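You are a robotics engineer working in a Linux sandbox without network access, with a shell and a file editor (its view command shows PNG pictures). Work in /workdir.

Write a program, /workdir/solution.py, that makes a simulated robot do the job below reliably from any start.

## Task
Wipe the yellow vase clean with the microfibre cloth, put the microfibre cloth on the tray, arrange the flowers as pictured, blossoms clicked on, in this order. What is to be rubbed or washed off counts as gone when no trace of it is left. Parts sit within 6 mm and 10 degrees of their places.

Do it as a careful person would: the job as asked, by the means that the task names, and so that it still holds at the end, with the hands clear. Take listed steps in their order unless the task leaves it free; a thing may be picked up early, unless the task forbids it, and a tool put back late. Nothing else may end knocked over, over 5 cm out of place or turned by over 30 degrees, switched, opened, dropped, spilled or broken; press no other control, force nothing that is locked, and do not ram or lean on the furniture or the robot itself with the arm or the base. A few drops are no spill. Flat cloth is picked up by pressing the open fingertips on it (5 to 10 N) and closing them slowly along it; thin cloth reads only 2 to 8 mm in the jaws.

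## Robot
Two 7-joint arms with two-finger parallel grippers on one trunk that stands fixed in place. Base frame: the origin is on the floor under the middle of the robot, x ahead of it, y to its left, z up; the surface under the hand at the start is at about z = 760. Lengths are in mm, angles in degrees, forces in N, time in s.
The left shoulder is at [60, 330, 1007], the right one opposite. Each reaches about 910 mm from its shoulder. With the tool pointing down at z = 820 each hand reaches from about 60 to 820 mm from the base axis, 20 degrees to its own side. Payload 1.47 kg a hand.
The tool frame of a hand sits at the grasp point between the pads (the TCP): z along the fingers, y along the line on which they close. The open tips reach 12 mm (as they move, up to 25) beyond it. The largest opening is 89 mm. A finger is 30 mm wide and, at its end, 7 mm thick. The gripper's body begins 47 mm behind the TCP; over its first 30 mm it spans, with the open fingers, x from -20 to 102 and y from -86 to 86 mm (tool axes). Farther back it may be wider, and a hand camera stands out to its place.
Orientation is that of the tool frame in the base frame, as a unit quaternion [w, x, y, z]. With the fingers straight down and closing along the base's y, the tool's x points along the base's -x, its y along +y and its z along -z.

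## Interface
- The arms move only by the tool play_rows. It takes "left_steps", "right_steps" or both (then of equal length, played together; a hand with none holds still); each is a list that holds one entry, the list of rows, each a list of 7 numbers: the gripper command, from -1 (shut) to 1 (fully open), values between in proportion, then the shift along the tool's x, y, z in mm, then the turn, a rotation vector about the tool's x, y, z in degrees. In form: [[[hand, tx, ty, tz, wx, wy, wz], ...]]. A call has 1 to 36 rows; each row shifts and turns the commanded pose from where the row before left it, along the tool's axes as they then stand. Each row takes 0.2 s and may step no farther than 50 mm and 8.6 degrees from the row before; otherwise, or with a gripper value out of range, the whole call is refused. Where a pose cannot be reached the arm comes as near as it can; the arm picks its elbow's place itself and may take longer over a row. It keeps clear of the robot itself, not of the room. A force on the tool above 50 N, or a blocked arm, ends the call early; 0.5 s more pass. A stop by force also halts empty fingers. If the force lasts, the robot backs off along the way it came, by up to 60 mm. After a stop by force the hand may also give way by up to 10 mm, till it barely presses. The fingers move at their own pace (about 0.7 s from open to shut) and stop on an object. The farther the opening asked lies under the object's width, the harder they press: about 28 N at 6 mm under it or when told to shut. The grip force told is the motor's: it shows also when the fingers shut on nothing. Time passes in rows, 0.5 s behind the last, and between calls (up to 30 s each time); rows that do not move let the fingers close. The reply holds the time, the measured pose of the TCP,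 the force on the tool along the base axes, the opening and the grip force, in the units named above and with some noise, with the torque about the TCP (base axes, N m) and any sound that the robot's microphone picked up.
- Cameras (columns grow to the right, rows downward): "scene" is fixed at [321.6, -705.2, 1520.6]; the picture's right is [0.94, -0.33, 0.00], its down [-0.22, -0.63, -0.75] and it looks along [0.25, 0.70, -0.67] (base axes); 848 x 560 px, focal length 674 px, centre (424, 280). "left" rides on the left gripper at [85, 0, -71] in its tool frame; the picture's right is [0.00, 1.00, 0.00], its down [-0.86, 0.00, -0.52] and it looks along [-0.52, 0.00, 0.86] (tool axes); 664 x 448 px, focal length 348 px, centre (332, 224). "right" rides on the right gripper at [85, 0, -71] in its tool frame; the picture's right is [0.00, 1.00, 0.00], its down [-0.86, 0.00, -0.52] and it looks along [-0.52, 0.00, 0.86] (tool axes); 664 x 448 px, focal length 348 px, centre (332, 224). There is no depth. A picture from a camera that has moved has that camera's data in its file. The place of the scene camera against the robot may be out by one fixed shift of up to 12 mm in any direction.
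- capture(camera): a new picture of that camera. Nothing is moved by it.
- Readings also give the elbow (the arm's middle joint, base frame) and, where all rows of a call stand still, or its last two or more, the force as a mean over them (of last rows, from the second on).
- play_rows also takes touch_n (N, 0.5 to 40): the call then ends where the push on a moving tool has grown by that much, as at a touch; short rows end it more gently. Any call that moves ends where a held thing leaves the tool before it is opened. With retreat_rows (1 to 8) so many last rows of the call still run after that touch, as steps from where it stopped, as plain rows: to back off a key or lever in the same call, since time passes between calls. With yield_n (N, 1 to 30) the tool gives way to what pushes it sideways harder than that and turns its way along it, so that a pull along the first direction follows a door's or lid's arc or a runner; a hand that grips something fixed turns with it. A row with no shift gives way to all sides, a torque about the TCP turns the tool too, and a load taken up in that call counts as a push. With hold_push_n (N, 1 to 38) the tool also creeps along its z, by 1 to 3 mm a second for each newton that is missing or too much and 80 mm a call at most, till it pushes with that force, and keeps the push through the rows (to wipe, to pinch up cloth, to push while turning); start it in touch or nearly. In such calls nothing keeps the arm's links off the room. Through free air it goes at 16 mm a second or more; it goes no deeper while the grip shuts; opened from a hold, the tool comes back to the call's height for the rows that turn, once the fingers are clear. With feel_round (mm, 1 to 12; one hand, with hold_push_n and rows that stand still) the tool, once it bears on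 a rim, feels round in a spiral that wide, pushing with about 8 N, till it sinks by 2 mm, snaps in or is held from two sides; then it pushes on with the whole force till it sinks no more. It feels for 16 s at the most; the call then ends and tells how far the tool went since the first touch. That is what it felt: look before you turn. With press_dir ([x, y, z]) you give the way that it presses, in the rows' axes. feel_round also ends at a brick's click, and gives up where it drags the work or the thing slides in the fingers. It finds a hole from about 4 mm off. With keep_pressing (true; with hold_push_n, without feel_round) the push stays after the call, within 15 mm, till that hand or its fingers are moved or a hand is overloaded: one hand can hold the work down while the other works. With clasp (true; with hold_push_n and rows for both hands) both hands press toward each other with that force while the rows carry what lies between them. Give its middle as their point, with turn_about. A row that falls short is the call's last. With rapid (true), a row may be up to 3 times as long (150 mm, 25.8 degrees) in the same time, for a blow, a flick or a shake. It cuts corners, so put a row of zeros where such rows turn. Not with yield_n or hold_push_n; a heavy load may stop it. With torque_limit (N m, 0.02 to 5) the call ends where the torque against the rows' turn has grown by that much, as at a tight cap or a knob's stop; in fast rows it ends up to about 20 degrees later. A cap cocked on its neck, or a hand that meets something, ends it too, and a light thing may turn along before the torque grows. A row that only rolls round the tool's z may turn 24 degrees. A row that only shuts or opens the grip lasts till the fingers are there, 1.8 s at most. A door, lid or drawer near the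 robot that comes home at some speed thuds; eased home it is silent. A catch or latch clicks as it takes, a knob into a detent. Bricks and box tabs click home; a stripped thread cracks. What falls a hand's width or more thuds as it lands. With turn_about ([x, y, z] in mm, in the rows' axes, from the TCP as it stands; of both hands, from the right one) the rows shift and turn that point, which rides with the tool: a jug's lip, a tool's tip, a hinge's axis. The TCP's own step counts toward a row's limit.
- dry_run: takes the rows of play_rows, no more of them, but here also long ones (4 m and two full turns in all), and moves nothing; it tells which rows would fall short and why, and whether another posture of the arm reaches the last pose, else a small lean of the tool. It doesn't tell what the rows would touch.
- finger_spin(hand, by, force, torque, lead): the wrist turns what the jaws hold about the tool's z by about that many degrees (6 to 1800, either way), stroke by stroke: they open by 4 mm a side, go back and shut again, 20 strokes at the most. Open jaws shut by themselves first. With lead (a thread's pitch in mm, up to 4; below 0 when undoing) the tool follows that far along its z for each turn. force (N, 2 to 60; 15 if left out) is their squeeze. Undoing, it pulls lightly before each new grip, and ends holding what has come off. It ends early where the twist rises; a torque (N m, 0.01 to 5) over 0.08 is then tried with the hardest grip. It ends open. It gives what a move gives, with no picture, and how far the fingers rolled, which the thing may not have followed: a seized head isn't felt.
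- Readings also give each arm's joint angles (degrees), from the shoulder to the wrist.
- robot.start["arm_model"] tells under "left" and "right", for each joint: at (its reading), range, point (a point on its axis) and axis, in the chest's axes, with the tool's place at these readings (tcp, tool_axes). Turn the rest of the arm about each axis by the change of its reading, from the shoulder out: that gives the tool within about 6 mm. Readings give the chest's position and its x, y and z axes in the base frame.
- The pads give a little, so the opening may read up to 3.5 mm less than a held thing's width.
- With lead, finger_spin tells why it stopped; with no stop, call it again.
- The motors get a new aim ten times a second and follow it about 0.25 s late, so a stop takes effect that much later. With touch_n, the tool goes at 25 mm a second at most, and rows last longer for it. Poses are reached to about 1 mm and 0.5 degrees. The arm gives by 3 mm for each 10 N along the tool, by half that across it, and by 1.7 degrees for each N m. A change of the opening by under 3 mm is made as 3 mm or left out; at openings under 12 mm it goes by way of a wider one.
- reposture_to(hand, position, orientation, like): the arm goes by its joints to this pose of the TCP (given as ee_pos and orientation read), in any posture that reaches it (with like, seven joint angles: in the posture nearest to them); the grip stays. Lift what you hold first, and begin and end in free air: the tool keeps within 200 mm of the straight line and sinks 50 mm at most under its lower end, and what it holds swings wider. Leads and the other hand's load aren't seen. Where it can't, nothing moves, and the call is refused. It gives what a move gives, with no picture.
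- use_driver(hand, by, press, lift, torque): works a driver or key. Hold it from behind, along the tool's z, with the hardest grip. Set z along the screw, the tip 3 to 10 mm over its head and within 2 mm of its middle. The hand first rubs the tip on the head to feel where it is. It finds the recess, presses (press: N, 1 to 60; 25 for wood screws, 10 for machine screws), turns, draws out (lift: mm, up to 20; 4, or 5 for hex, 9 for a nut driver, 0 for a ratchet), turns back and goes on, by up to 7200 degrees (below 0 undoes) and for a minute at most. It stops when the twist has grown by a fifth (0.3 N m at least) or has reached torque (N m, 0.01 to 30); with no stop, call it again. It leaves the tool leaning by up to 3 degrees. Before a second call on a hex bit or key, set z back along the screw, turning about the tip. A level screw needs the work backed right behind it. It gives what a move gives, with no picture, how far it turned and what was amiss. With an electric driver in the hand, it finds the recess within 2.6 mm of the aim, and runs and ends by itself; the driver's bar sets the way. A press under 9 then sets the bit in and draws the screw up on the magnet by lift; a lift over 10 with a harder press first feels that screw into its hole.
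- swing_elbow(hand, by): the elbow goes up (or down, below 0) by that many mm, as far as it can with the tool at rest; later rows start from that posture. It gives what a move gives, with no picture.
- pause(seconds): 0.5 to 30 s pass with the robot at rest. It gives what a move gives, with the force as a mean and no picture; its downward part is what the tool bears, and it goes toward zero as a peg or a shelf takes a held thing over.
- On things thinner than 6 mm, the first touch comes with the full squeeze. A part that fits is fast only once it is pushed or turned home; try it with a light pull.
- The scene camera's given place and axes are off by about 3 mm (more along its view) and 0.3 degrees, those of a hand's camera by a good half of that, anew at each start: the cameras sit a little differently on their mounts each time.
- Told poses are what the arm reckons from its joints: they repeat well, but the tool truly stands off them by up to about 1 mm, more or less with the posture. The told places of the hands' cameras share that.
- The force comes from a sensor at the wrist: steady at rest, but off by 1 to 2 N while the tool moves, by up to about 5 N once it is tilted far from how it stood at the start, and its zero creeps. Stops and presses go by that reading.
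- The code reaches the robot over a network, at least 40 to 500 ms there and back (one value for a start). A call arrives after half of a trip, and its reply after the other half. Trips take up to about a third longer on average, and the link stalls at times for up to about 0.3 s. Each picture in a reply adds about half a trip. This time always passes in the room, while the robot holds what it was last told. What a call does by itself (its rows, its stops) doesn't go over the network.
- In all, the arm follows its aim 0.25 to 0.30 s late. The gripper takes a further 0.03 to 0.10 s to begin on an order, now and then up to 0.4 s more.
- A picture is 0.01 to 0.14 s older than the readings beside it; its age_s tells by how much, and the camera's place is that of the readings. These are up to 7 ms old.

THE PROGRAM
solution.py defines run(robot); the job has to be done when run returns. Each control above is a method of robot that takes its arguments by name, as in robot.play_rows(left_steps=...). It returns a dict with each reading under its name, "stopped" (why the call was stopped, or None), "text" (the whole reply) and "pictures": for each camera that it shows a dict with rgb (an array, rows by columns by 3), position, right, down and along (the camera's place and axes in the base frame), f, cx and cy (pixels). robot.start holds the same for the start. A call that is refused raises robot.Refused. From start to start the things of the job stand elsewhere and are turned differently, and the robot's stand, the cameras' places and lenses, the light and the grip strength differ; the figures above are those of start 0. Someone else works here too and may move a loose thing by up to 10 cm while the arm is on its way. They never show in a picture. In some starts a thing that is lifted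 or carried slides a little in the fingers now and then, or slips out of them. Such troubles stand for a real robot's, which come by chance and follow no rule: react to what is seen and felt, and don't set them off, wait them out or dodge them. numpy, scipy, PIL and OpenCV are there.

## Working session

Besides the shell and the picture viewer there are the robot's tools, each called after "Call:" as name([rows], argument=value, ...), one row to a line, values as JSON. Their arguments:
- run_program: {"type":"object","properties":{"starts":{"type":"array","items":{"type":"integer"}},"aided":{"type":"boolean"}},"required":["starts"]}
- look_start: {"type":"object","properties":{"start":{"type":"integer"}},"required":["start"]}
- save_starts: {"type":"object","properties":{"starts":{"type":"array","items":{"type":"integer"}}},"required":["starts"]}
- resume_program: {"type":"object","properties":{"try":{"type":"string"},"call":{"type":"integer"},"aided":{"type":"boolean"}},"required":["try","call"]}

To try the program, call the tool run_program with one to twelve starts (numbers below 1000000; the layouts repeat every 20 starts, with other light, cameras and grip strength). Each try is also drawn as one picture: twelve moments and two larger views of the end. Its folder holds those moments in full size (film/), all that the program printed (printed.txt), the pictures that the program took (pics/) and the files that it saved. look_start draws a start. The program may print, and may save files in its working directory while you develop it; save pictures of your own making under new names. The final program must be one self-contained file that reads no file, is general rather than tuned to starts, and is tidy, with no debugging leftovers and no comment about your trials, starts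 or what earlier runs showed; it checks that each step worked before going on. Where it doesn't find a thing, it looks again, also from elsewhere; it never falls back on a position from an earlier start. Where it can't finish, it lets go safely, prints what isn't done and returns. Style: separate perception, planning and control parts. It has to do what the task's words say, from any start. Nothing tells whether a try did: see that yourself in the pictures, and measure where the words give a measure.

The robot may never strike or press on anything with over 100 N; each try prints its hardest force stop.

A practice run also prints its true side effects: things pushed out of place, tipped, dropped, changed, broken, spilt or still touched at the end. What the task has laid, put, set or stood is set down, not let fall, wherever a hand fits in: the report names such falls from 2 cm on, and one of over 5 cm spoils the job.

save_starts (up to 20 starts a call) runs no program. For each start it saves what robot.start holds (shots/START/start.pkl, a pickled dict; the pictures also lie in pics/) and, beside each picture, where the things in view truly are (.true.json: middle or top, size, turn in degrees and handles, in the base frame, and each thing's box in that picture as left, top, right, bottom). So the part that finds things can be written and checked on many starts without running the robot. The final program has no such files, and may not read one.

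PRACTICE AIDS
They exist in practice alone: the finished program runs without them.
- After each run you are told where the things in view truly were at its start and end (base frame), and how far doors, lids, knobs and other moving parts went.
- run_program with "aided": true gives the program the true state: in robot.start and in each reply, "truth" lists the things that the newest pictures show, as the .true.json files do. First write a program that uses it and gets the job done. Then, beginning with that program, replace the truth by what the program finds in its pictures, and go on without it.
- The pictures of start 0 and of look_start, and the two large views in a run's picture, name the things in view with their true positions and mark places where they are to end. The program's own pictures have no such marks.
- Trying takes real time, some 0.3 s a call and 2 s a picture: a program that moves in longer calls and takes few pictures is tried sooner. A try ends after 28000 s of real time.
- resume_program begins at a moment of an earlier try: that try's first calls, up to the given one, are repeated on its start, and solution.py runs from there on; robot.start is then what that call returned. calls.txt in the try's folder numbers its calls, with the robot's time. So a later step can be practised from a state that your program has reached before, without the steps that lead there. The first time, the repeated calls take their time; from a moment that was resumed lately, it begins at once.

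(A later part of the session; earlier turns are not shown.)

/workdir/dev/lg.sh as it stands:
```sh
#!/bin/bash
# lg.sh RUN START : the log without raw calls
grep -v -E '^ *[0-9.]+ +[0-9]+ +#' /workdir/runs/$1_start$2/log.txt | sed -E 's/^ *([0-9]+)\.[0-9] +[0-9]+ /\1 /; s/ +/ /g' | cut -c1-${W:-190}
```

Call:
run_program(starts=[120,125,122,131,46,57], aided=true)

```text
start 120: the program ran to its end; ended at 539 s after 360 calls; force stops 0; side effects: none; picture: runs/018_start120/film.png
truly, at the start (base frame, mm): microfibre cloth middle [769.0, 206.0, 775.0], its own corners [[709.0, 266.0, 768.0], [707.0, 256.0, 774.0], [699.0, 253.0, 780.0], [715.0, 266.0, 785.0]], 27% lying open; yellow vase middle [543.0, 91.0, 832.0], turned -90.0 degrees; tray top [807.0, 175.0, 765.0], turned -86.0 degrees; stem holder middle [458.0, -206.0, 800.0], turned -88.0 degrees; sprig middle [434.0, -112.0, 785.0], turned -21.0 degrees; sprig middle [613.0, -181.0, 785.0], turned 136.0 degrees; sprig middle [674.0, -263.0, 772.0], turned -21.0 degrees; sprig middle [562.0, -294.0, 771.0], turned 105.0 degrees; sprig middle [538.0, -60.0, 785.0], turned 130.0 degrees; white blossom middle [358.0, -66.0, 771.0], turned -10.0 degrees; pink blossom middle [454.0, 112.0, 771.0], turned 100.0 degrees; pink blossom middle [422.0, -277.0, 771.0], turned 89.0 degrees; pink blossom middle [391.0, -9.0, 771.0], turned -115.0 degrees; pink blossom middle [529.0, -237.0, 783.0], turned -179.0 degrees; flower stand middle [536.0, -136.0, 780.0], turned -88.0 degrees
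truly, at the end (base frame, mm): yellow vase middle [543.0, 91.0, 832.0], turned -90.0 degrees; sprig middle [389.0, 542.0, 771.0], turned 126.0 degrees; white blossom middle [358.0, -66.0, 771.0], turned -10.0 degrees; pink blossom middle [454.0, 112.0, 771.0], turned 100.0 degrees; pink blossom middle [422.0, -277.0, 771.0], turned 89.0 degrees; pink blossom middle [391.0, -9.0, 771.0], turned -115.0 degrees; pink blossom middle [529.0, -237.0, 783.0], turned -179.0 degrees
truly, parts that move: nozzle turns from 0 (shut) to 90 (open) degrees: 0 at the start, 0 to 0 on the way, 0 at the end

start 125: the program ran to its end; ended at 534 s after 339 calls; force stops 0; side effects: posy sprig2 on the floor; posy sprig4 on the floor; posy sprig2 is still touched; picture: runs/018_start125/film.png
truly, at the start (base frame, mm): microfibre cloth middle [718.0, 266.0, 775.0], its own corners [[665.0, 331.0, 768.0], [662.0, 322.0, 774.0], [654.0, 320.0, 780.0], [670.0, 332.0, 785.0]], 27% lying open; yellow vase middle [488.0, 224.0, 832.0], turned -88.0 degrees; tray top [753.0, 231.0, 765.0], turned -92.0 degrees; stem holder middle [324.0, -120.0, 788.0], turned -66.0 degrees; sprig middle [523.0, -67.0, 831.0], turned 108.0 degrees; sprig middle [630.0, 24.0, 773.0], turned 0.0 degrees; sprig middle [646.0, -54.0, 772.0], turned 38.0 degrees; sprig middle [318.0, 136.0, 772.0], turned 136.0 degrees; sprig middle [463.0, -156.0, 777.0], turned 57.0 degrees; white blossom middle [425.0, -61.0, 783.0], turned 151.0 degrees; pink blossom middle [317.0, -3.0, 771.0], turned -77.0 degrees; pink blossom middle [523.0, 104.0, 771.0], turned -108.0 degrees; pink blossom middle [435.0, 52.0, 783.0], turned -173.0 degrees; pink blossom middle [359.0, 58.0, 771.0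], turned -41.0 degrees; flower stand middle [490.0, -40.0, 780.0], turned -90.0 degrees
truly, at the end (base frame, mm): microfibre cloth middle [718.0, 266.0, 775.0], its own corners [[665.0, 331.0, 768.0], [662.0, 322.0, 774.0], [654.0, 320.0, 780.0], [670.0, 332.0, 785.0]], 27% lying open; yellow vase middle [488.0, 224.0, 832.0], turned -88.0 degrees; tray top [753.0, 231.0, 765.0], turned -92.0 degrees; stem holder middle [488.0, 222.0, 910.0], turned -45.0 degrees; sprig middle [490.0, 223.0, 967.0], turned 122.0 degrees; sprig middle [462.0, 250.0, 943.0], turned 69.0 degrees; sprig middle [157.0, 113.0, 79.0], turned 112.0 degrees; sprig middle [514.0, 249.0, 943.0], turned -115.0 degrees; sprig middle [235.0, 255.0, 13.0], turned -51.0 degrees; white blossom middle [425.0, -61.0, 783.0], turned 151.0 degrees; pink blossom middle [317.0, -3.0, 771.0], turned -77.0 degrees; pink blossom middle [523.0, 104.0, 771.0], turned -108.0 degrees; pink blossom middle [435.0, 52.0, 783.0], turned -173.0 degrees; pink blossom middle [359.0, 58.0, 771.0], turned -41.0 degrees; flower stand middle [490.0, -40.0, 780.0], turned -90.0 degrees; tray middle [753.0, 231.0, 772.0], turned -92.0 degrees
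truly, parts that move: nozzle turns from 0 (shut) to 90 (open) degrees: 0 at the start, 0 to 0 on the way, 0 at the end; trigger turns from 0 (shut) to 22 (open) degrees: -0 at the start, -0 to -0 on the way, -0 at the end

start 122: the program ran to its end; ended at 566 s after 410 calls; force stops 0; side effects: posy sprig2 on the floor; picture: runs/018_start122/film.png
truly, at the start (base frame, mm): microfibre cloth middle [678.0, 249.0, 775.0], its own corners [[622.0, 312.0, 768.0], [619.0, 303.0, 774.0], [611.0, 301.0, 780.0], [627.0, 313.0, 785.0]], 28% lying open; yellow vase middle [432.0, 212.0, 832.0], turned -101.0 degrees; tray top [714.0, 215.0, 765.0], turned -90.0 degrees; stem holder middle [284.0, -107.0, 788.0], turned 51.0 degrees; sprig middle [318.0, 85.0, 776.0], turned 131.0 degrees; sprig middle [398.0, -182.0, 777.0], turned -136.0 degrees; sprig middle [571.0, -174.0, 771.0], turned 119.0 degrees; sprig middle [554.0, 173.0, 788.0], turned 66.0 degrees; sprig middle [424.0, -179.0, 791.0], turned -78.0 degrees; white blossom middle [297.0, 2.0, 769.0], turned -91.0 degrees; pink blossom middle [269.0, 58.0, 769.0], turned -128.0 degrees; pink blossom middle [431.0, -71.0, 783.0], turned -166.0 degrees; pink blossom middle [292.0, 150.0, 771.0], turned 157.0 degrees; pink blossom middle [500.0, -30.0, 783.0], turned -53.0 degrees; flower stand middle [440.0, -40.0, 780.0], turned -90.0 degrees
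truly, at the end (base frame, mm): microfibre cloth middle [678.0, 249.0, 775.0], its own corners [[622.0, 312.0, 768.0], [619.0, 303.0, 774.0], [611.0, 301.0, 780.0], [627.0, 313.0, 785.0]], 28% lying open; yellow vase middle [432.0, 212.0, 832.0], turned -101.0 degrees; tray top [714.0, 215.0, 765.0], turned -90.0 degrees; stem holder middle [429.0, 211.0, 910.0], turned 136.0 degrees; sprig middle [430.0, 211.0, 967.0], turned -19.0 degrees; sprig middle [458.0, 186.0, 942.0], turned 20.0 degrees; sprig middle [455.0, 239.0, 942.0], turned 146.0 degrees; sprig middle [403.0, 237.0, 943.0], turned -24.0 degrees; white blossom middle [297.0, 2.0, 769.0], turned -91.0 degrees; pink blossom middle [268.0, 59.0, 769.0], turned -121.0 degrees; pink blossom middle [431.0, -72.0, 783.0], turned -166.0 degrees; pink blossom middle [292.0, 150.0, 771.0], turned 157.0 degrees; pink blossom middle [500.0, -30.0, 783.0], turned -53.0 degrees; flower stand middle [440.0, -40.0, 780.0], turned -90.0 degrees
truly, parts that move: nozzle turns from 0 (shut) to 90 (open) degrees: 0 at the start, 0 to 0 on the way, 0 at the end

start 131: the program ran to its end; ended at 737 s after 627 calls; force stops 0; side effects: posy bloom4 is still touched; picture: runs/018_start131/film.png
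truly, at the start (base frame, mm): microfibre cloth middle [762.0, 284.0, 775.0], its own corners [[708.0, 349.0, 768.0], [705.0, 339.0, 774.0], [697.0, 338.0, 780.0], [714.0, 349.0, 785.0]], 27% lying open; yellow vase middle [538.0, 211.0, 832.0], turned -94.0 degrees; tray top [797.0, 249.0, 765.0], turned -92.0 degrees; stem holder middle [396.0, -150.0, 794.0], turned 73.0 degrees; sprig middle [437.0, 81.0, 776.0], turned 143.0 degrees; sprig middle [585.0, -99.0, 784.0], turned 142.0 degrees; sprig middle [632.0, -10.0, 796.0], turned 114.0 degrees; sprig middle [637.0, 91.0, 777.0], turned 112.0 degrees; sprig middle [707.0, 1.0, 772.0], turned -137.0 degrees; white blossom middle [382.0, -25.0, 771.0], turned 178.0 degrees; pink blossom middle [499.0, 66.0, 783.0], turned 12.0 degrees; pink blossom middle [530.0, -186.0, 771.0], turned -17.0 degrees; pink blossom middle [531.0, -127.0, 783.0], turned -169.0 degrees; pink blossom middle [581.0, -32.0, 783.0], turned -108.0 degrees; flower stand middle [540.0, -40.0, 780.0], turned -90.0 degrees
truly, at the end (base frame, mm): microfibre cloth middle [762.0, 284.0, 775.0], its own corners [[708.0, 349.0, 768.0], [705.0, 339.0, 774.0], [697.0, 338.0, 780.0], [714.0, 349.0, 785.0]], 27% lying open; yellow vase middle [538.0, 211.0, 832.0], turned -94.0 degrees; tray top [797.0, 249.0, 765.0], turned -92.0 degrees; stem holder middle [537.0, 212.0, 910.0], turned 132.0 degrees; sprig middle [565.0, 237.0, 943.0], turned -143.0 degrees; sprig middle [537.0, 212.0, 967.0], turned 89.0 degrees; sprig middle [513.0, 240.0, 943.0], turned 31.0 degrees; sprig middle [510.0, 187.0, 943.0], turned 0.0 degrees; sprig middle [563.0, 184.0, 942.0], turned 55.0 degrees; white blossom middle [534.0, 207.0, 1029.0], turned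 -142.0 degrees; pink blossom middle [496.0, 259.0, 1000.0], turned 31.0 degrees; pink blossom middle [580.0, 165.0, 999.0], turned 3.0 degrees; pink blossom middle [584.0, 252.0, 1000.0], turned -112.0 degrees; pink blossom middle [137.0, -179.0, 749.0], turned -60.0 degrees
truly, parts that move: nozzle turns from 0 (shut) to 90 (open) degrees: 0 at the start, 0 to 0 on the way, 0 at the end

start 46: the program ran to its end; ended at 230 s after 102 calls; force stops 0; side effects: none; picture: runs/018_start46/film.png
truly, at the start (base frame, mm): microfibre cloth middle [728.0, 99.0, 775.0], its own corners [[672.0, 162.0, 768.0], [669.0, 153.0, 774.0], [661.0, 151.0, 780.0], [677.0, 163.0, 785.0]], 28% lying open; yellow vase middle [496.0, 46.0, 832.0], turned -86.0 degrees; tray top [764.0, 65.0, 765.0], turned -90.0 degrees; stem holder middle [414.0, -319.0, 794.0], turned -12.0 degrees; sprig middle [418.0, 145.0, 773.0], turned -86.0 degrees; sprig middle [623.0, -201.0, 783.0], turned 105.0 degrees; sprig middle [579.0, -281.0, 781.0], turned -91.0 degrees; sprig middle [468.0, -150.0, 783.0], turned 35.0 degrees; sprig middle [545.0, -315.0, 773.0], turned 124.0 degrees; white blossom middle [336.0, -95.0, 771.0], turned -119.0 degrees; pink blossom middle [539.0, -61.0, 771.0], turned -67.0 degrees; pink blossom middle [404.0, 75.0, 771.0], turned -103.0 degrees; pink blossom middle [355.0, 7.0, 771.0], turned 116.0 degrees; pink blossom middle [312.0, -197.0, 771.0], turned 51.0 degrees; flower stand middle [490.0, -190.0, 780.0], turned -90.0 degrees
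truly, at the end (base frame, mm): microfibre cloth middle [735.0, 46.0, 781.0], its own corners [[794.0, 50.0, 768.0], [794.0, 80.0, 769.0], [796.0, 88.0, 770.0], [804.0, 78.0, 786.0]], 22% lying open; yellow vase middle [493.0, 43.0, 832.0], turned -87.0 degrees; tray top [764.0, 65.0, 765.0], turned -90.0 degrees; stem holder middle [414.0, -319.0, 794.0], turned -12.0 degrees; sprig middle [418.0, 145.0, 773.0], turned -86.0 degrees; sprig middle [623.0, -201.0, 783.0], turned 105.0 degrees; sprig middle [579.0, -281.0, 781.0], turned -91.0 degrees; sprig middle [468.0, -150.0, 783.0], turned 35.0 degrees; sprig middle [545.0, -315.0, 773.0], turned 124.0 degrees; white blossom middle [336.0, -95.0, 771.0], turned -119.0 degrees; pink blossom middle [539.0, -61.0, 771.0], turned -67.0 degrees; pink blossom middle [404.0, 75.0, 771.0], turned -103.0 degrees; pink blossom middle [355.0, 7.0, 771.0], turned 116.0 degrees; pink blossom middle [312.0, -197.0, 771.0], turned 51.0 degrees; spray head middle [877.0, 126.0, 890.0], turned -178.0 degrees; tray middle [764.0, 65.0, 772.0], turned -90.0 degrees
truly, parts that move: nozzle turns from 0 (shut) to 90 (open) degrees: 0 at the start, 0 to 0 on the way, 0 at the end

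start 57: the program ran to its end; ended at 268 s after 114 calls; force stops 0; side effects: none; picture: runs/018_start57/film.png
truly, at the start (base frame, mm): microfibre cloth middle [628.0, 99.0, 775.0], its own corners [[572.0, 162.0, 768.0], [569.0, 153.0, 774.0], [561.0, 151.0, 780.0], [577.0, 163.0, 785.0]], 28% lying open; yellow vase middle [382.0, 59.0, 832.0], turned -94.0 degrees; tray top [664.0, 65.0, 765.0], turned -90.0 degrees; stem holder middle [255.0, -46.0, 788.0], turned -142.0 degrees; sprig middle [394.0, -287.0, 785.0], turned 59.0 degrees; sprig middle [584.0, -308.0, 772.0], turned 15.0 degrees; sprig middle [578.0, -166.0, 773.0], turned 34.0 degrees; sprig middle [278.0, -260.0, 782.0], turned 149.0 degrees; sprig middle [339.0, -235.0, 785.0], turned 177.0 degrees; white blossom middle [218.0, -136.0, 771.0], turned 113.0 degrees; pink blossom middle [440.0, -46.0, 771.0], turned -15.0 degrees; pink blossom middle [428.0, -359.0, 771.0], turned -172.0 degrees; pink blossom middle [359.0, -60.0, 771.0], turned -173.0 degrees; pink blossom middle [369.0, -343.0, 771.0], turned -169.0 degrees; flower stand middle [390.0, -190.0, 780.0], turned -90.0 degrees; oleander posy leaflet middle [705.0, -310.0, 893.0], turned -90.0 degrees
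truly, at the end (base frame, mm): microfibre cloth middle [650.0, 52.0, 787.0], its own corners [[687.0, 40.0, 768.0], [658.0, 135.0, 768.0], [670.0, 142.0, 769.0], [688.0, 128.0, 776.0]], 20% lying open; yellow vase middle [383.0, 52.0, 832.0], turned -85.0 degrees; tray top [664.0, 65.0, 765.0], turned -90.0 degrees; stem holder middle [255.0, -46.0, 788.0], turned -142.0 degrees; sprig middle [394.0, -287.0, 785.0], turned 59.0 degrees; sprig middle [584.0, -308.0, 772.0], turned 15.0 degrees; sprig middle [578.0, -166.0, 773.0], turned 34.0 degrees; sprig middle [278.0, -260.0, 782.0], turned 149.0 degrees; sprig middle [339.0, -235.0, 785.0], turned 177.0 degrees; white blossom middle [218.0, -136.0, 771.0], turned 113.0 degrees; pink blossom middle [440.0, -46.0, 771.0], turned -15.0 degrees; pink blossom middle [428.0, -359.0, 771.0], turned -172.0 degrees; pink blossom middle [359.0, -60.0, 771.0], turned -173.0 degrees; pink blossom middle [369.0, -343.0, 771.0], turned -169.0 degrees; spray head middle [777.0, 126.0, 890.0], turned -178.0 degrees; tray middle [664.0, 65.0, 772.0], turned -90.0 degrees
truly, parts that move: nozzle turns from 0 (shut) to 90 (open) degrees: 0 at the start, 0 to 0 on the way, 0 at the end; trigger turns from 0 (shut) to 22 (open) degrees: -0 at the start, -0 to -0 on the way, -0 at the end
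```

```bash
cd /workdir; for s in 120 125 122; do echo == $s; W=150 dev/lg.sh 018 $s | grep -E "Trouble|PLANT|find_held|near |find_planted|touch -> True|hand_over BUD|SET_DOWN" | head -42; done
```

```text
== 120
81 fit1 find_held Pholder 5@16 0.61 d [-0.9, -0.7, 0.3] [-0.2, -0.6, 0.3] err [0.3 1.8 0.7] tilt 1/2
86 touch -> True 7.47 
129 fit5 hand_over BUD_LOOK 4@27 0.55 d [-1.5, -16.7, -7.6] [8.5, -18.4, -5.5] err [ 3. -16.1 -5.2] tilt 59/61
133 touch -> True 20.87 
134 SET_DOWN right
141 touch -> True 5.42 
144 PRINT Trouble: the left fingers meet something on their way.
173 PLANT 0 l c0.3 [537, 92, 1036] t20 
183 fit7 find_held STEM_LOOK 5@36 0.57 d [0.5, -1.1, 0.0] [0.3, -0.6, 0.1] err [0.5 1.5 0.3] tilt 0/2
183 fit8 near Pholder 5@36 0.74 d [-0.1, -0.9, -0.6] [-0.1, -0.9, -0.6] err [-0.1 1.5 0.5] tilt 0/0
189 touch -> True 6.12 
198 fit9 find_planted BUD_LOOK 4@40 0.73 d [-0.0, -0.4, -0.4] [0.1, 2.5, -0.4] err [-0.1 1.7 0.1] tilt 2/2
240 fit11 hand_over BUD_LOOK 4@48 0.61 d [-10.1, -6.2, -10.8] [1.7, -19.5, -4.2] err [ -2.5 -12.1 -5.4] tilt 56/60
244 touch -> True 16.62 
246 SET_DOWN right
254 touch -> True 3.81 
257 PRINT Trouble: the left fingers meet something on their way.
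289 PLANT 1 l c0.4 [584, 129, 1010] t12 
295 fit13 find_held STEM_LOOK 3@55 0.64 d [-0.2, -0.3, -0.1] [-0.2, 1.3, -0.1] err [-1.7 0.3 1.1] tilt 19/21
295 fit14 near Pholder 3@55 0.53 d [-2.1, -0.0, -0.2] [-2.1, -0.0, -0.2] err [-2.2 1.5 0.3] tilt 0/0
300 touch -> True 6.41 
311 fit15 find_planted BUD_LOOK 4@59 0.79 d [-0.6, -0.2, -0.1] [3.3, 0.9, -1.5] err [-1.7 0.9 0.4] tilt 22/23
354 fit17 hand_over BUD_LOOK 4@67 0.48 d [1.0, 2.2, 3.5] [7.1, 9.4, -12.0] err [ 5.6 7.5 -3. ] tilt 69/61
354 SET_DOWN right
362 touch -> True 6.57 
365 PRINT Trouble: the bud is not made out in the hand.
397 PLANT 2 l c0.3 [493, 133, 1007] t30 
408 fit19 find_held STEM_LOOK 5@76 0.57 d [0.5, -3.0, -0.2] [0.2, -0.7, -0.0] err [-1.1 -0.8 -0.2] tilt 21/22
408 fit20 near Pholder 5@76 0.55 d [1.2, -0.8, -0.3] [1.2, -0.8, -0.3] err [-0.1 1.7 -0. ] tilt 0/0
413 touch -> True 6.17 
422 fit21 find_planted BUD_LOOK 4@80 0.75 d [0.4, -0.5, -0.9] [-1.1, 1.3, -1.7] err [-1.7 0.9 -1.4] tilt 21/23
451 PLANT 4 r c0.5 [575, 52, 1009] t12 
461 fit23 find_held STEM_LOOK 5@89 0.57 d [-0.7, 1.4, 0.7] [0.2, 0.3, 0.4] err [ 0.2 -1.4 0. ] tilt 20/22
461 fit24 near Pholder 5@89 0.64 d [2.7, -3.0, -0.1] [2.7, -3.0, -0.1] err [ 0.6 -0.4 -0.1] tilt 0/0
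467 touch -> True 7.29 
477 fit25 find_planted BUD_LOOK 4@93 0.76 d [0.0, 0.3, 0.7] [0.9, -3.1, -0.5] err [ 0.6 -0.4 -0.1] tilt 22/22
525 fit27 hand_over BUD_LOOK 4@101 0.50 d [-4.0, 6.7, -0.7] [-4.7, 0.4, -10.9] err [-6.3 6.3 -6.3] tilt 66/61
525 SET_DOWN left
536 touch -> True 6.1 
539 PRINT Trouble: the bud is not made out in the hand.
== 125
87 fit1 find_held Pholder 5@16 0.57 d [-1.2, 3.0, -0.0] [-0.0, 2.6, -0.0] err [-1.6 -2.4 1.7] tilt 1/0
92 touch -> True 8.18 
134 PLANT 0 l c0.2 [488, 220, 1036] t0 
143 fit6 find_held STEM_LOOK 5@31 0.37 d [-0.2, -1.1, 0.1] [0.7, -0.9, 0.1] err [-1. -5.1 2.2] tilt 0/2
143 fit7 near Pholder 5@31 0.75 d [1.3, -0.8, -0.1] [1.3, -0.8, -0.1] err [ 0.4 -3.3 1.1] tilt 0/0
149 touch -> True 7.29 
158 fit8 find_planted BUD_LOOK 4@35 0.70 d [-0.6, -0.0, -0.5] [4.1, 0.0, -0.6] err [ 0.3 -4.3 0.5] tilt 2/2
182 PLANT 1 l c0.4 [526, 270, 1007] t32 
192 fit10 find_held STEM_LOOK 5@44 0.50 d [-1.0, -2.1, 0.7] [0.4, -0.2, 0.2] err [1.6 0.9 2.2] tilt 21/21
192 fit11 near Pholder 5@44 0.51 d [0.8, 0.8, 0.4] [0.8, 0.8, 0.4] err [ 1.2 -2.6 1.5] tilt 0/0
197 touch -> True 8.34 
206 fit12 find_planted BUD_LOOK 4@48 0.72 d [-0.7, -0.6, -0.7] [3.1, 2.2, -2.5] err [ 2.5 -0.7 -0.2] tilt 23/22
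250 fit14 hand_over BUD_LOOK 4@56 0.54 d [-0.5, -1.5, -3.9] [5.8, -10.3, 11.6] err [ 0.6 -6.1 4.3] tilt 50/60
250 SET_DOWN right
266 touch -> True 4.79 
269 PRINT Trouble: the bud is not made out in the hand.
287 PRINT Trouble: the sprig is not where it was seen.
314 fit15 near Pholder 8@67 0.51 d [-4.3, 0.5, 0.2] [-4.3, 0.5, 0.2] err [-2.1 -1.1 1.7] tilt 0/0
364 fit17 hand_over BUD_LOOK 4@75 0.51 d [0.2, -1.5, 0.4] [5.4, 2.8, -4.3] err [ 4.4 -2.8 -3.9] tilt 39/34
364 SET_DOWN right
374 PRINT Trouble: the sprig has slipped out of the right hand.
408 fit18 near Pholder 8@83 0.49 d [-0.4, -0.2, 0.7] [-0.4, -0.2, 0.7] err [-2.6 -1.3 2.4] tilt 0/0
507 PLANT 2 l c0.3 [445, 255, 1012] t10 
518 fit24 find_held STEM_LOOK 5@101 0.62 d [-1.4, 0.6, -0.3] [-0.6, 2.9, -0.5] err [-3.3 -1.1 0.4] tilt 20/22
518 fit25 near Pholder 5@101 0.64 d [0.7, 1.1, -0.6] [0.7, 1.1, -0.6] err [-1.9 -0.2 1.8] tilt 0/0
523 touch -> True 5.31 
533 fit26 find_planted BUD_LOOK 4@105 0.77 d [0.4, -0.6, -0.3] [-1.8, 2.8, -1.9] err [-2.1 -2.3 0.6] tilt 22/23
533 PRINT Trouble: no sprig is seen within reach.
== 122
92 fit1 find_held Pholder 5@16 0.59 d [-1.9, 1.1, -0.4] [-0.0, 0.5, -0.4] err [ 0. -1.2 2.5] tilt 2/0
97 touch -> True 8.18 
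141 fit5 hand_over BUD_LOOK 4@27 0.61 d [-0.1, -7.9, -11.6] [11.2, -13.3, -4.1] err [ 5.8 -14.8 -8.9] tilt 56/60
144 touch -> True 20.37 
145 SET_DOWN right
155 PRINT Trouble: the left fingers meet something on their way.
196 fit7 hand_over BUD_LOOK 4@35 0.58 d [0.3, 3.9, -2.6] [-1.0, 4.6, -1.4] err [ 0.2 3.1 -1.2] tilt 59/59
214 PLANT 0 r c0.8 [431, 208, 1037] t10 
219 fit8 find_held STEM_LOOK 3@38 0.58 d [-8.1, -2.2, 2.1] [4.1, -3.1, 0.6] err [ 1.5 -1.7 -3.5] tilt 6/3
219 fit9 near Pholder 3@38 0.69 d [2.6, -0.1, -1.1] [2.6, -0.1, -1.1] err [ 2.7 -2.1 -0.1] tilt 0/0
224 touch -> True 3.82 thud, thud
231 fit10 find_planted BUD_LOOK 3@41 0.70 d [0.3, 0.0, -2.2] [-1.9, -0.1, -2.2] err [ 1.8 -1.1 -2.3] tilt 1/0
269 fit12 hand_over BUD_LOOK 4@48 0.59 d [0.9, -0.0, 2.9] [-0.1, -1.7, 4.2] err [ 1.9 -2. 0.1] tilt 34/35
288 PLANT 4 l c0.2 [479, 250, 1007] t20 
297 fit13 find_held STEM_LOOK 5@53 0.50 d [0.8, 0.9, 0.1] [0.3, 0.4, 0.1] err [-2.8 -1.4 5.3] tilt 20/17
297 fit14 near Pholder 5@53 0.58 d [-4.2, -0.2, 0.3] [-4.2, -0.2, 0.3] err [-0.5 -2.3 0.2] tilt 0/0
300 touch -> True 41.44 
303 touch -> True 35.16 
306 touch -> True 40.85 
309 touch -> True 35.22 
313 touch -> True 33.69 
314 PRINT Trouble: the sprig does not find its seat.
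316 PLANT 4 l c0.0 [474, 251, 1007] t20 
325 fit15 find_held STEM_LOOK 5@58 0.50 d [4.8, 0.1, 0.0] [0.1, 0.3, 0.2] err [ 0.5 -2. 3.6] tilt 18/18
325 fit16 near Pholder 5@58 0.59 d [-3.2, -0.3, 0.3] [-3.2, -0.3, 0.3] err [-0.7 -1.6 0.5] tilt 0/0
330 touch -> True 10.67 
339 fit17 find_planted BUD_LOOK 4@62 0.68 d [-0.4, -0.2, 1.3] [4.2, 3.2, -1.0] err [ 0.5 -3.1 1.6] tilt 23/23
384 fit20 hand_over BUD_LOOK 4@73 0.58 d [-8.0, -6.7, -7.1] [2.5, -17.3, -2.6] err [ -4.1 -12.9 -8.9] tilt 57/62
387 touch -> True 20.41 
388 SET_DOWN right
400 touch -> True 2.72 thud, thud
403 PRINT Trouble: the left fingers meet something on their way.
447 PLANT 1 r c0.6 [380, 245, 1007] t33 
455 fit24 find_held STEM_LOOK 5@88 0.56 d [-2.8, -1.1, 0.9] [-0.1, -0.7, 0.0] err [ 0.4 -0. -0. ] tilt 21/19
455 fit25 near Pholder 5@88 0.47 d [4.6, 0.7, -0.3] [4.6, 0.7, -0.3] err [ 3.9 -1. 0.2] tilt 0/0
461 touch -> True 7.22 thud, thud
472 fit26 find_planted BUD_LOOK 4@92 0.76 d [0.8, -1.0, -1.8] [-1.3, 2.6, -3.4] err [ 3.1 -0.4 -2.5] tilt 22/22
516 fit29 hand_over BUD_LOOK 4@102 0.60 d [2.5, -0.4, 2.9] [1.0, -1.4, 2.6] err [ 0.2 3.1 -0.1] tilt 60/61
533 PLANT 3 r c0.4 [473, 169, 1009] t13 
539 fit30 find_held STEM_LOOK 4@106 0.58 d [-4.4, -1.0, 1.2] [1.1, -1.3, 0.4] err [ 1.1 -1. -3.1] tilt 17/19
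539 fit31 near Pholder 4@106 0.62 d [-0.7, -0.8, -1.3] [-0.7, -0.8, -1.3] err [ 2.2 -1.8 -1.1] tilt 0/0
545 touch -> True 3.59 thud, thud
```

```bash
cd /workdir; wc -l src/*.py; cat src/a_head.py src/b_shapes.py
```

```text
   146 src/a_head.py
   121 src/b_shapes.py
   610 src/c_see.py
   237 src/d_plan.py
   495 src/e_scene.py
   136 src/f_arm.py
   161 src/g_cell.py
   525 src/h_job.py
  2431 total
"""Wipe the yellow vase, put the cloth on the tray and build the oleander posy.

The file has four parts: the shapes of the things and of the robot, perception
(pictures to poses), planning (poses to joint angles and paths) and control
(moves, skills and the job). Lengths are in mm, angles in degrees, forces in N.
A pose is a 4 x 4 matrix in the base frame; most functions take stacks of them.
"""
import collections
import copy
import itertools
import math
from dataclasses import dataclass, field, replace

import cv2
import numpy as np
from scipy import ndimage
from scipy.optimize import least_squares
from scipy.sparse import csgraph
from scipy.spatial.transform import Rotation


class Trouble(Exception):
    """A step did not work out; the caller may look again and retry."""


class Lost(Trouble):
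    """A thing is not where it was thought to be, so the table has to be looked over again."""


# =============================================================================
# Geometry
# =============================================================================
X, Y, Z = np.eye(3)


def norm(v):
    return np.linalg.norm(v, axis=-1)


def unit(v):
    v = np.asarray(v, float)
    return v / np.maximum(norm(v), 1e-9)[..., None]


def dot(a, b):
    return np.sum(np.multiply(a, b), axis=-1)


def heading(azimuth, elevation=0.0):
    """Unit vectors with the given azimuth and elevation."""
    a, e = np.broadcast_arrays(np.radians(azimuth), np.radians(elevation))
    return np.stack([np.cos(a) * np.cos(e), np.sin(a) * np.cos(e), np.sin(e)], -1)


def azimuth_of(v):
    return np.degrees(np.arctan2(v[..., 1], v[..., 0]))


def angle_between(a, b):
    return np.degrees(np.arccos(np.clip(dot(unit(a), unit(b)), -1, 1)))


def wrap(angle, period=360.0):
    return (angle + period / 2) % period - period / 2


def pose(position=(0, 0, 0), axes=np.eye(3)):
    position, axes = np.asarray(position, float), np.asarray(axes, float)
    out = np.zeros(np.broadcast_shapes(position.shape[:-1], axes.shape[:-2]) + (4, 4))
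    out[..., :3, :3], out[..., :3, 3], out[..., 3, 3] = axes, position, 1.0
    return out


def turn(axis, angle):
    """Poses turned about an axis through the origin."""
    vector = np.radians(np.asarray(angle, float))[..., None] * unit(axis)
    axes = Rotation.from_rotvec(vector.reshape(-1, 3)).as_matrix()
    return pose(axes=axes.reshape(vector.shape[:-1] + (3, 3)))


def frame(position, z, x=None):
    """Poses with the given z axis and with x as near as can be to the given one."""
    z = unit(z)
    if x is None:
        x = np.where(np.abs(z[..., 2:]) > 0.8, X, Z)
    y = unit(np.cross(z, x))
    return pose(position, np.stack(np.broadcast_arrays(np.cross(y, z), y, z), -1))


def origin(t):
    return t[..., :3, 3]


def axis_of(t, index=2):
    return t[..., :3, index]


def inverse(t):
    axes = np.swapaxes(t[..., :3, :3], -1, -2)
    return pose(-np.einsum("...ij,...j->...i", axes, origin(t)), axes)


def carry(t, points):
    """Points given in the frames t, in the base frame."""
    points = np.asarray(points, float)
    if points.ndim == 1:
        return t[..., :3, :3] @ points + origin(t)
    return points @ np.swapaxes(t[..., :3, :3], -1, -2) + origin(t)[..., None, :]


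def shifted(t, offset):
    """The poses moved by an offset along the base axes."""
    return pose(offset) @ t


def backed(t, distance):
    """Tool poses drawn back along their fingers."""
    return t @ pose(-np.multiply.outer(distance, Z))


def turn_between(a, b):
    """Rotation vector from pose a to pose b, in a's axes."""
    return Rotation.from_matrix(a[:3, :3].T @ b[:3, :3]).as_rotvec(degrees=True)


def nearest(poses, reference):
    """The pose of the stack that is turned least from the reference."""
    return poses[np.sum(poses[:, :3, :3] * reference[:3, :3], axis=(1, 2)).argmax()]


def blend(a, b, count):
    """Poses in equal steps along the straight way from a to b, both included."""
    share = np.linspace(0, 1, count + 1)[:, None]
    axes = a[:3, :3] @ Rotation.from_rotvec(share * turn_between(a, b), degrees=True).as_matrix()
    return pose(origin(a) + share * (origin(b) - origin(a)), axes)


def grid(*values):
    """All combinations of the values, as one flat array for each of them."""
    return [g.ravel().astype(float) for g in np.meshgrid(*values, indexing="ij")]


def ring(radius, height, count=16):
    return radius * heading(np.arange(count) * 360.0 / count) + height * Z


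# =============================================================================
# Shapes of the things and of the hand
# =============================================================================
TABLE_Z = 760.0

VASE_HEIGHTS = (0, 10, 25, 45, 60, 75, 90, 105, 120, 130, 144)
VASE_RADII = (28, 38, 47, 51.5, 50, 46, 40, 34, 31, 31.5, 36)
VASE_RIM_WIDTHS = (62, 80)

HOLDER_SEAT = 122.0          # height of the seated holder's underside in the vase
HOLDER_YAW = 45.0            # the leaflet shows the tubes on the diagonals ...
VASE_FRONT = 174.0           # ... of a vase whose marked side has this azimuth
# Mouths of the five tubes in the holder's frame, the middle one first; z points out.
HOLDER_MOUTHS = frame(
    np.vstack([56.0 * Z, ring(25.5, 33.7, 4)]),
    np.vstack([Z, heading(np.arange(4) * 90.0, 70.0)]))

# A sprig's frame sits at the end of its stem, with z toward the peg.
SPRIG_LENGTH = 118.0
SPRIG_SINKS = 30.0
BUD_TOP, BUD_WIDTH = 111.0, 11.0

# A blossom's frame sits at the mouth of its tube, with z toward the petals and x to a petal's tip.
PETAL = np.array([(4.6, 0, 17), (6.1, 4.4, 16), (9.1, 7.5, 17.3), (12.8, 7.9, 20), (16.1, 5, 21.4), (18.1, 0, 22.8),
                  (15.8, -3.8, 23.5), (12, -6.8, 24), (7.5, -7.3, 22.5), (5.1, -4.6, 18)])
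PETAL_HEIGHT = 22.0
PEG_SINKS = 7.0

# The frames of the stand, the tray and the leaflet sit on the table, with x away from their front.
STAND_SIZE = np.array([240.0, 220.0, 12.0])
STAND_SOCKETS = np.array([(90, 70, 40), (90, 0, 40), (90, -70, 40), (32, 35, 40), (32, -35, 40)], float)
STAND_PEGS = np.array([(-32, 71, 22), (-32, 19, 22), (-32, -34, 22), (-88, 71, 22), (-88, 19, 22)], float)
TRAY_SIZE, TRAY_RIM = np.array([363.0, 270.0, 5.0]), 30.0
LEAFLET_FACE = np.array([(-94, -210, 3), (-94, 210, 3), (38, 210, 265), (38, -210, 265)], float)
CLOTH_HEIGHT, CLOTH_RADIUS = 25.0, 62.0
BOTTLE_RADIUS, BOTTLE_HEIGHT = 38.0, 246.0

# Rods (two ends and a radius) that fill each kind of part, and the height of its middle.
BLOSSOM_RODS = [(5 * Z, 13 * Z, 6.5)] + [(19 * Z, tip, 6.0) for tip in ring(12.3, 20, 5)]
PART_RODS = {
    "holder": [(12 * Z, carry(mouth, -5 * Z), 6.5) for mouth in HOLDER_MOUTHS]
    + [(a, b, 12.0) for a, b in zip(ring(27, 14, 8), np.roll(ring(27, 14, 8), 1, 0))],
    "sprig": [(2 * Z, 48 * Z, 2.5), (63 * Z, 84 * Z, 16.0), (102 * Z, 112 * Z, 6.0)],
    "pink": BLOSSOM_RODS,
    "white": BLOSSOM_RODS,
    "cloth": [(0 * Z, 0 * Z, CLOTH_RADIUS)],
}
NAMES = {"holder": "holder", "sprig": "sprig", "pink": "pink blossom", "white": "white blossom", "cloth": "cloth"}
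PART_MIDDLES = {"holder": 28.0, "sprig": 59.0, "pink": 12.0, "white": 12.0}

SIDES = ("left", "right")
FULL_OPENING = 88.8
FINGER_BALLS = 23
CAMERA_IN_TOOL = pose([85.0, 0.0, -71.0], np.array(
    [[0, 1, 0], [-0.8552, 0, -0.5183], [-0.5183, 0, 0.8552]]).T)


@dataclass(eq=False)
class Part:
    """A part at a pose; score tells how clearly it was seen."""
    kind: str
    place: np.ndarray
    score: float = 1.0

    def middle(self):
        return carry(self.place, PART_MIDDLES[self.kind] * Z)

    def rods(self):
        return [(carry(self.place, a), carry(self.place, b), radius) for a, b, radius in PART_RODS[self.kind]]

    def balls(self):
        return np.array([(*centre, radius) for a, b, radius in self.rods()
                         for centre in np.linspace(a, b, int(norm(b - a) / max(radius, 7)) + 1)])


def tipped(azimuths):
    """Poses of a blossom that lies on its side, facing those ways."""
    return frame(10.5 * Z, heading(azimuths, 21), Z) @ pose(-14 * Z)


def finger_reach(opening):
    """How far the fingertips stand beyond the TCP."""
    return float(np.interp(opening, (0, 12, 30, 55, 72, 89), (24, 25, 24.5, 22, 18.5, 12)))


def hand_balls(opening):
    """Balls (x, y, z, radius) that fill the hand, in the tool frame; the fingers come first."""
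    half, tip = opening / 2, finger_reach(opening)
    knuckle = np.array([0, np.interp(opening, (0, 30, 55, 89), (43, 56, 66, 76)),
                        np.interp(opening, (0, 30, 55, 89), (-45, -47, -53, -66)), 13])
    hinge = np.array([0, half + 11, tip - 44, 13])
    finger = [(x, half + 3.3, tip - z, 3.3) for x in (-12.3, -6, 0, 6, 12.3) for z in (3.3, 9)]
    finger += [(x, half + 6.3, tip - z, 6.5) for x in (-9.3, 0, 9.3) for z in (18, 27, 36)]
    finger += [hinge + (x, 0, 0, -3) for x in (-7, 7)] + [(hinge + knuckle) / 2, knuckle]
    body = [(3, y, z, r) for y in (-27, 0, 27) for z, r in ((-68, 33), (-100, 37), (-130, 39))]
    camera = [(92, 0, -82, 27), (65, 0, -105, 15), (-46, 0, -92, 24), (-46, 0, -110, 24)]
    wrist = [(0, 0, -165, 50), (0, 45, -165, 20), (0, 0, -210, 55), (0, 0, -250, 58)]
    finger = np.array(finger, float)
    return np.vstack([finger, finger * (1, -1, 1, 1), body, camera, wrist])


def ball_pieces(balls):
    """Convex pieces around balls, given as rows of a centre and a radius."""
    corners = 1.08 * np.vstack([ring(1.0, 0.0, 8), ring(0.7, 0.7, 6), ring(0.7, -0.7, 6), Z, -Z])
    return [ball[:3] + ball[3] * corners for ball in balls]


def finger_pieces(opening):
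    """Convex pieces that cover the fingers as the hand's camera sees them, in the tool frame."""
    half, tip = opening / 2, finger_reach(opening)
    hinge, _, knuckle = ball_pieces(hand_balls(opening)[FINGER_BALLS - 3:FINGER_BALLS])
    pieces = [np.stack(grid((-15.5, 15.5), (half - 0.7, half + thick), (tip - start, tip - end)), 1)
              for thick, start, end in ((7.5, -0.5, 15), (13.5, 12, 50))]
    pieces.append(np.vstack([hinge, knuckle]))
    return pieces + [piece * (1, -1, 1) for piece in pieces]


def vase_radius(height):
    return np.interp(height, VASE_HEIGHTS, VASE_RADII)
```

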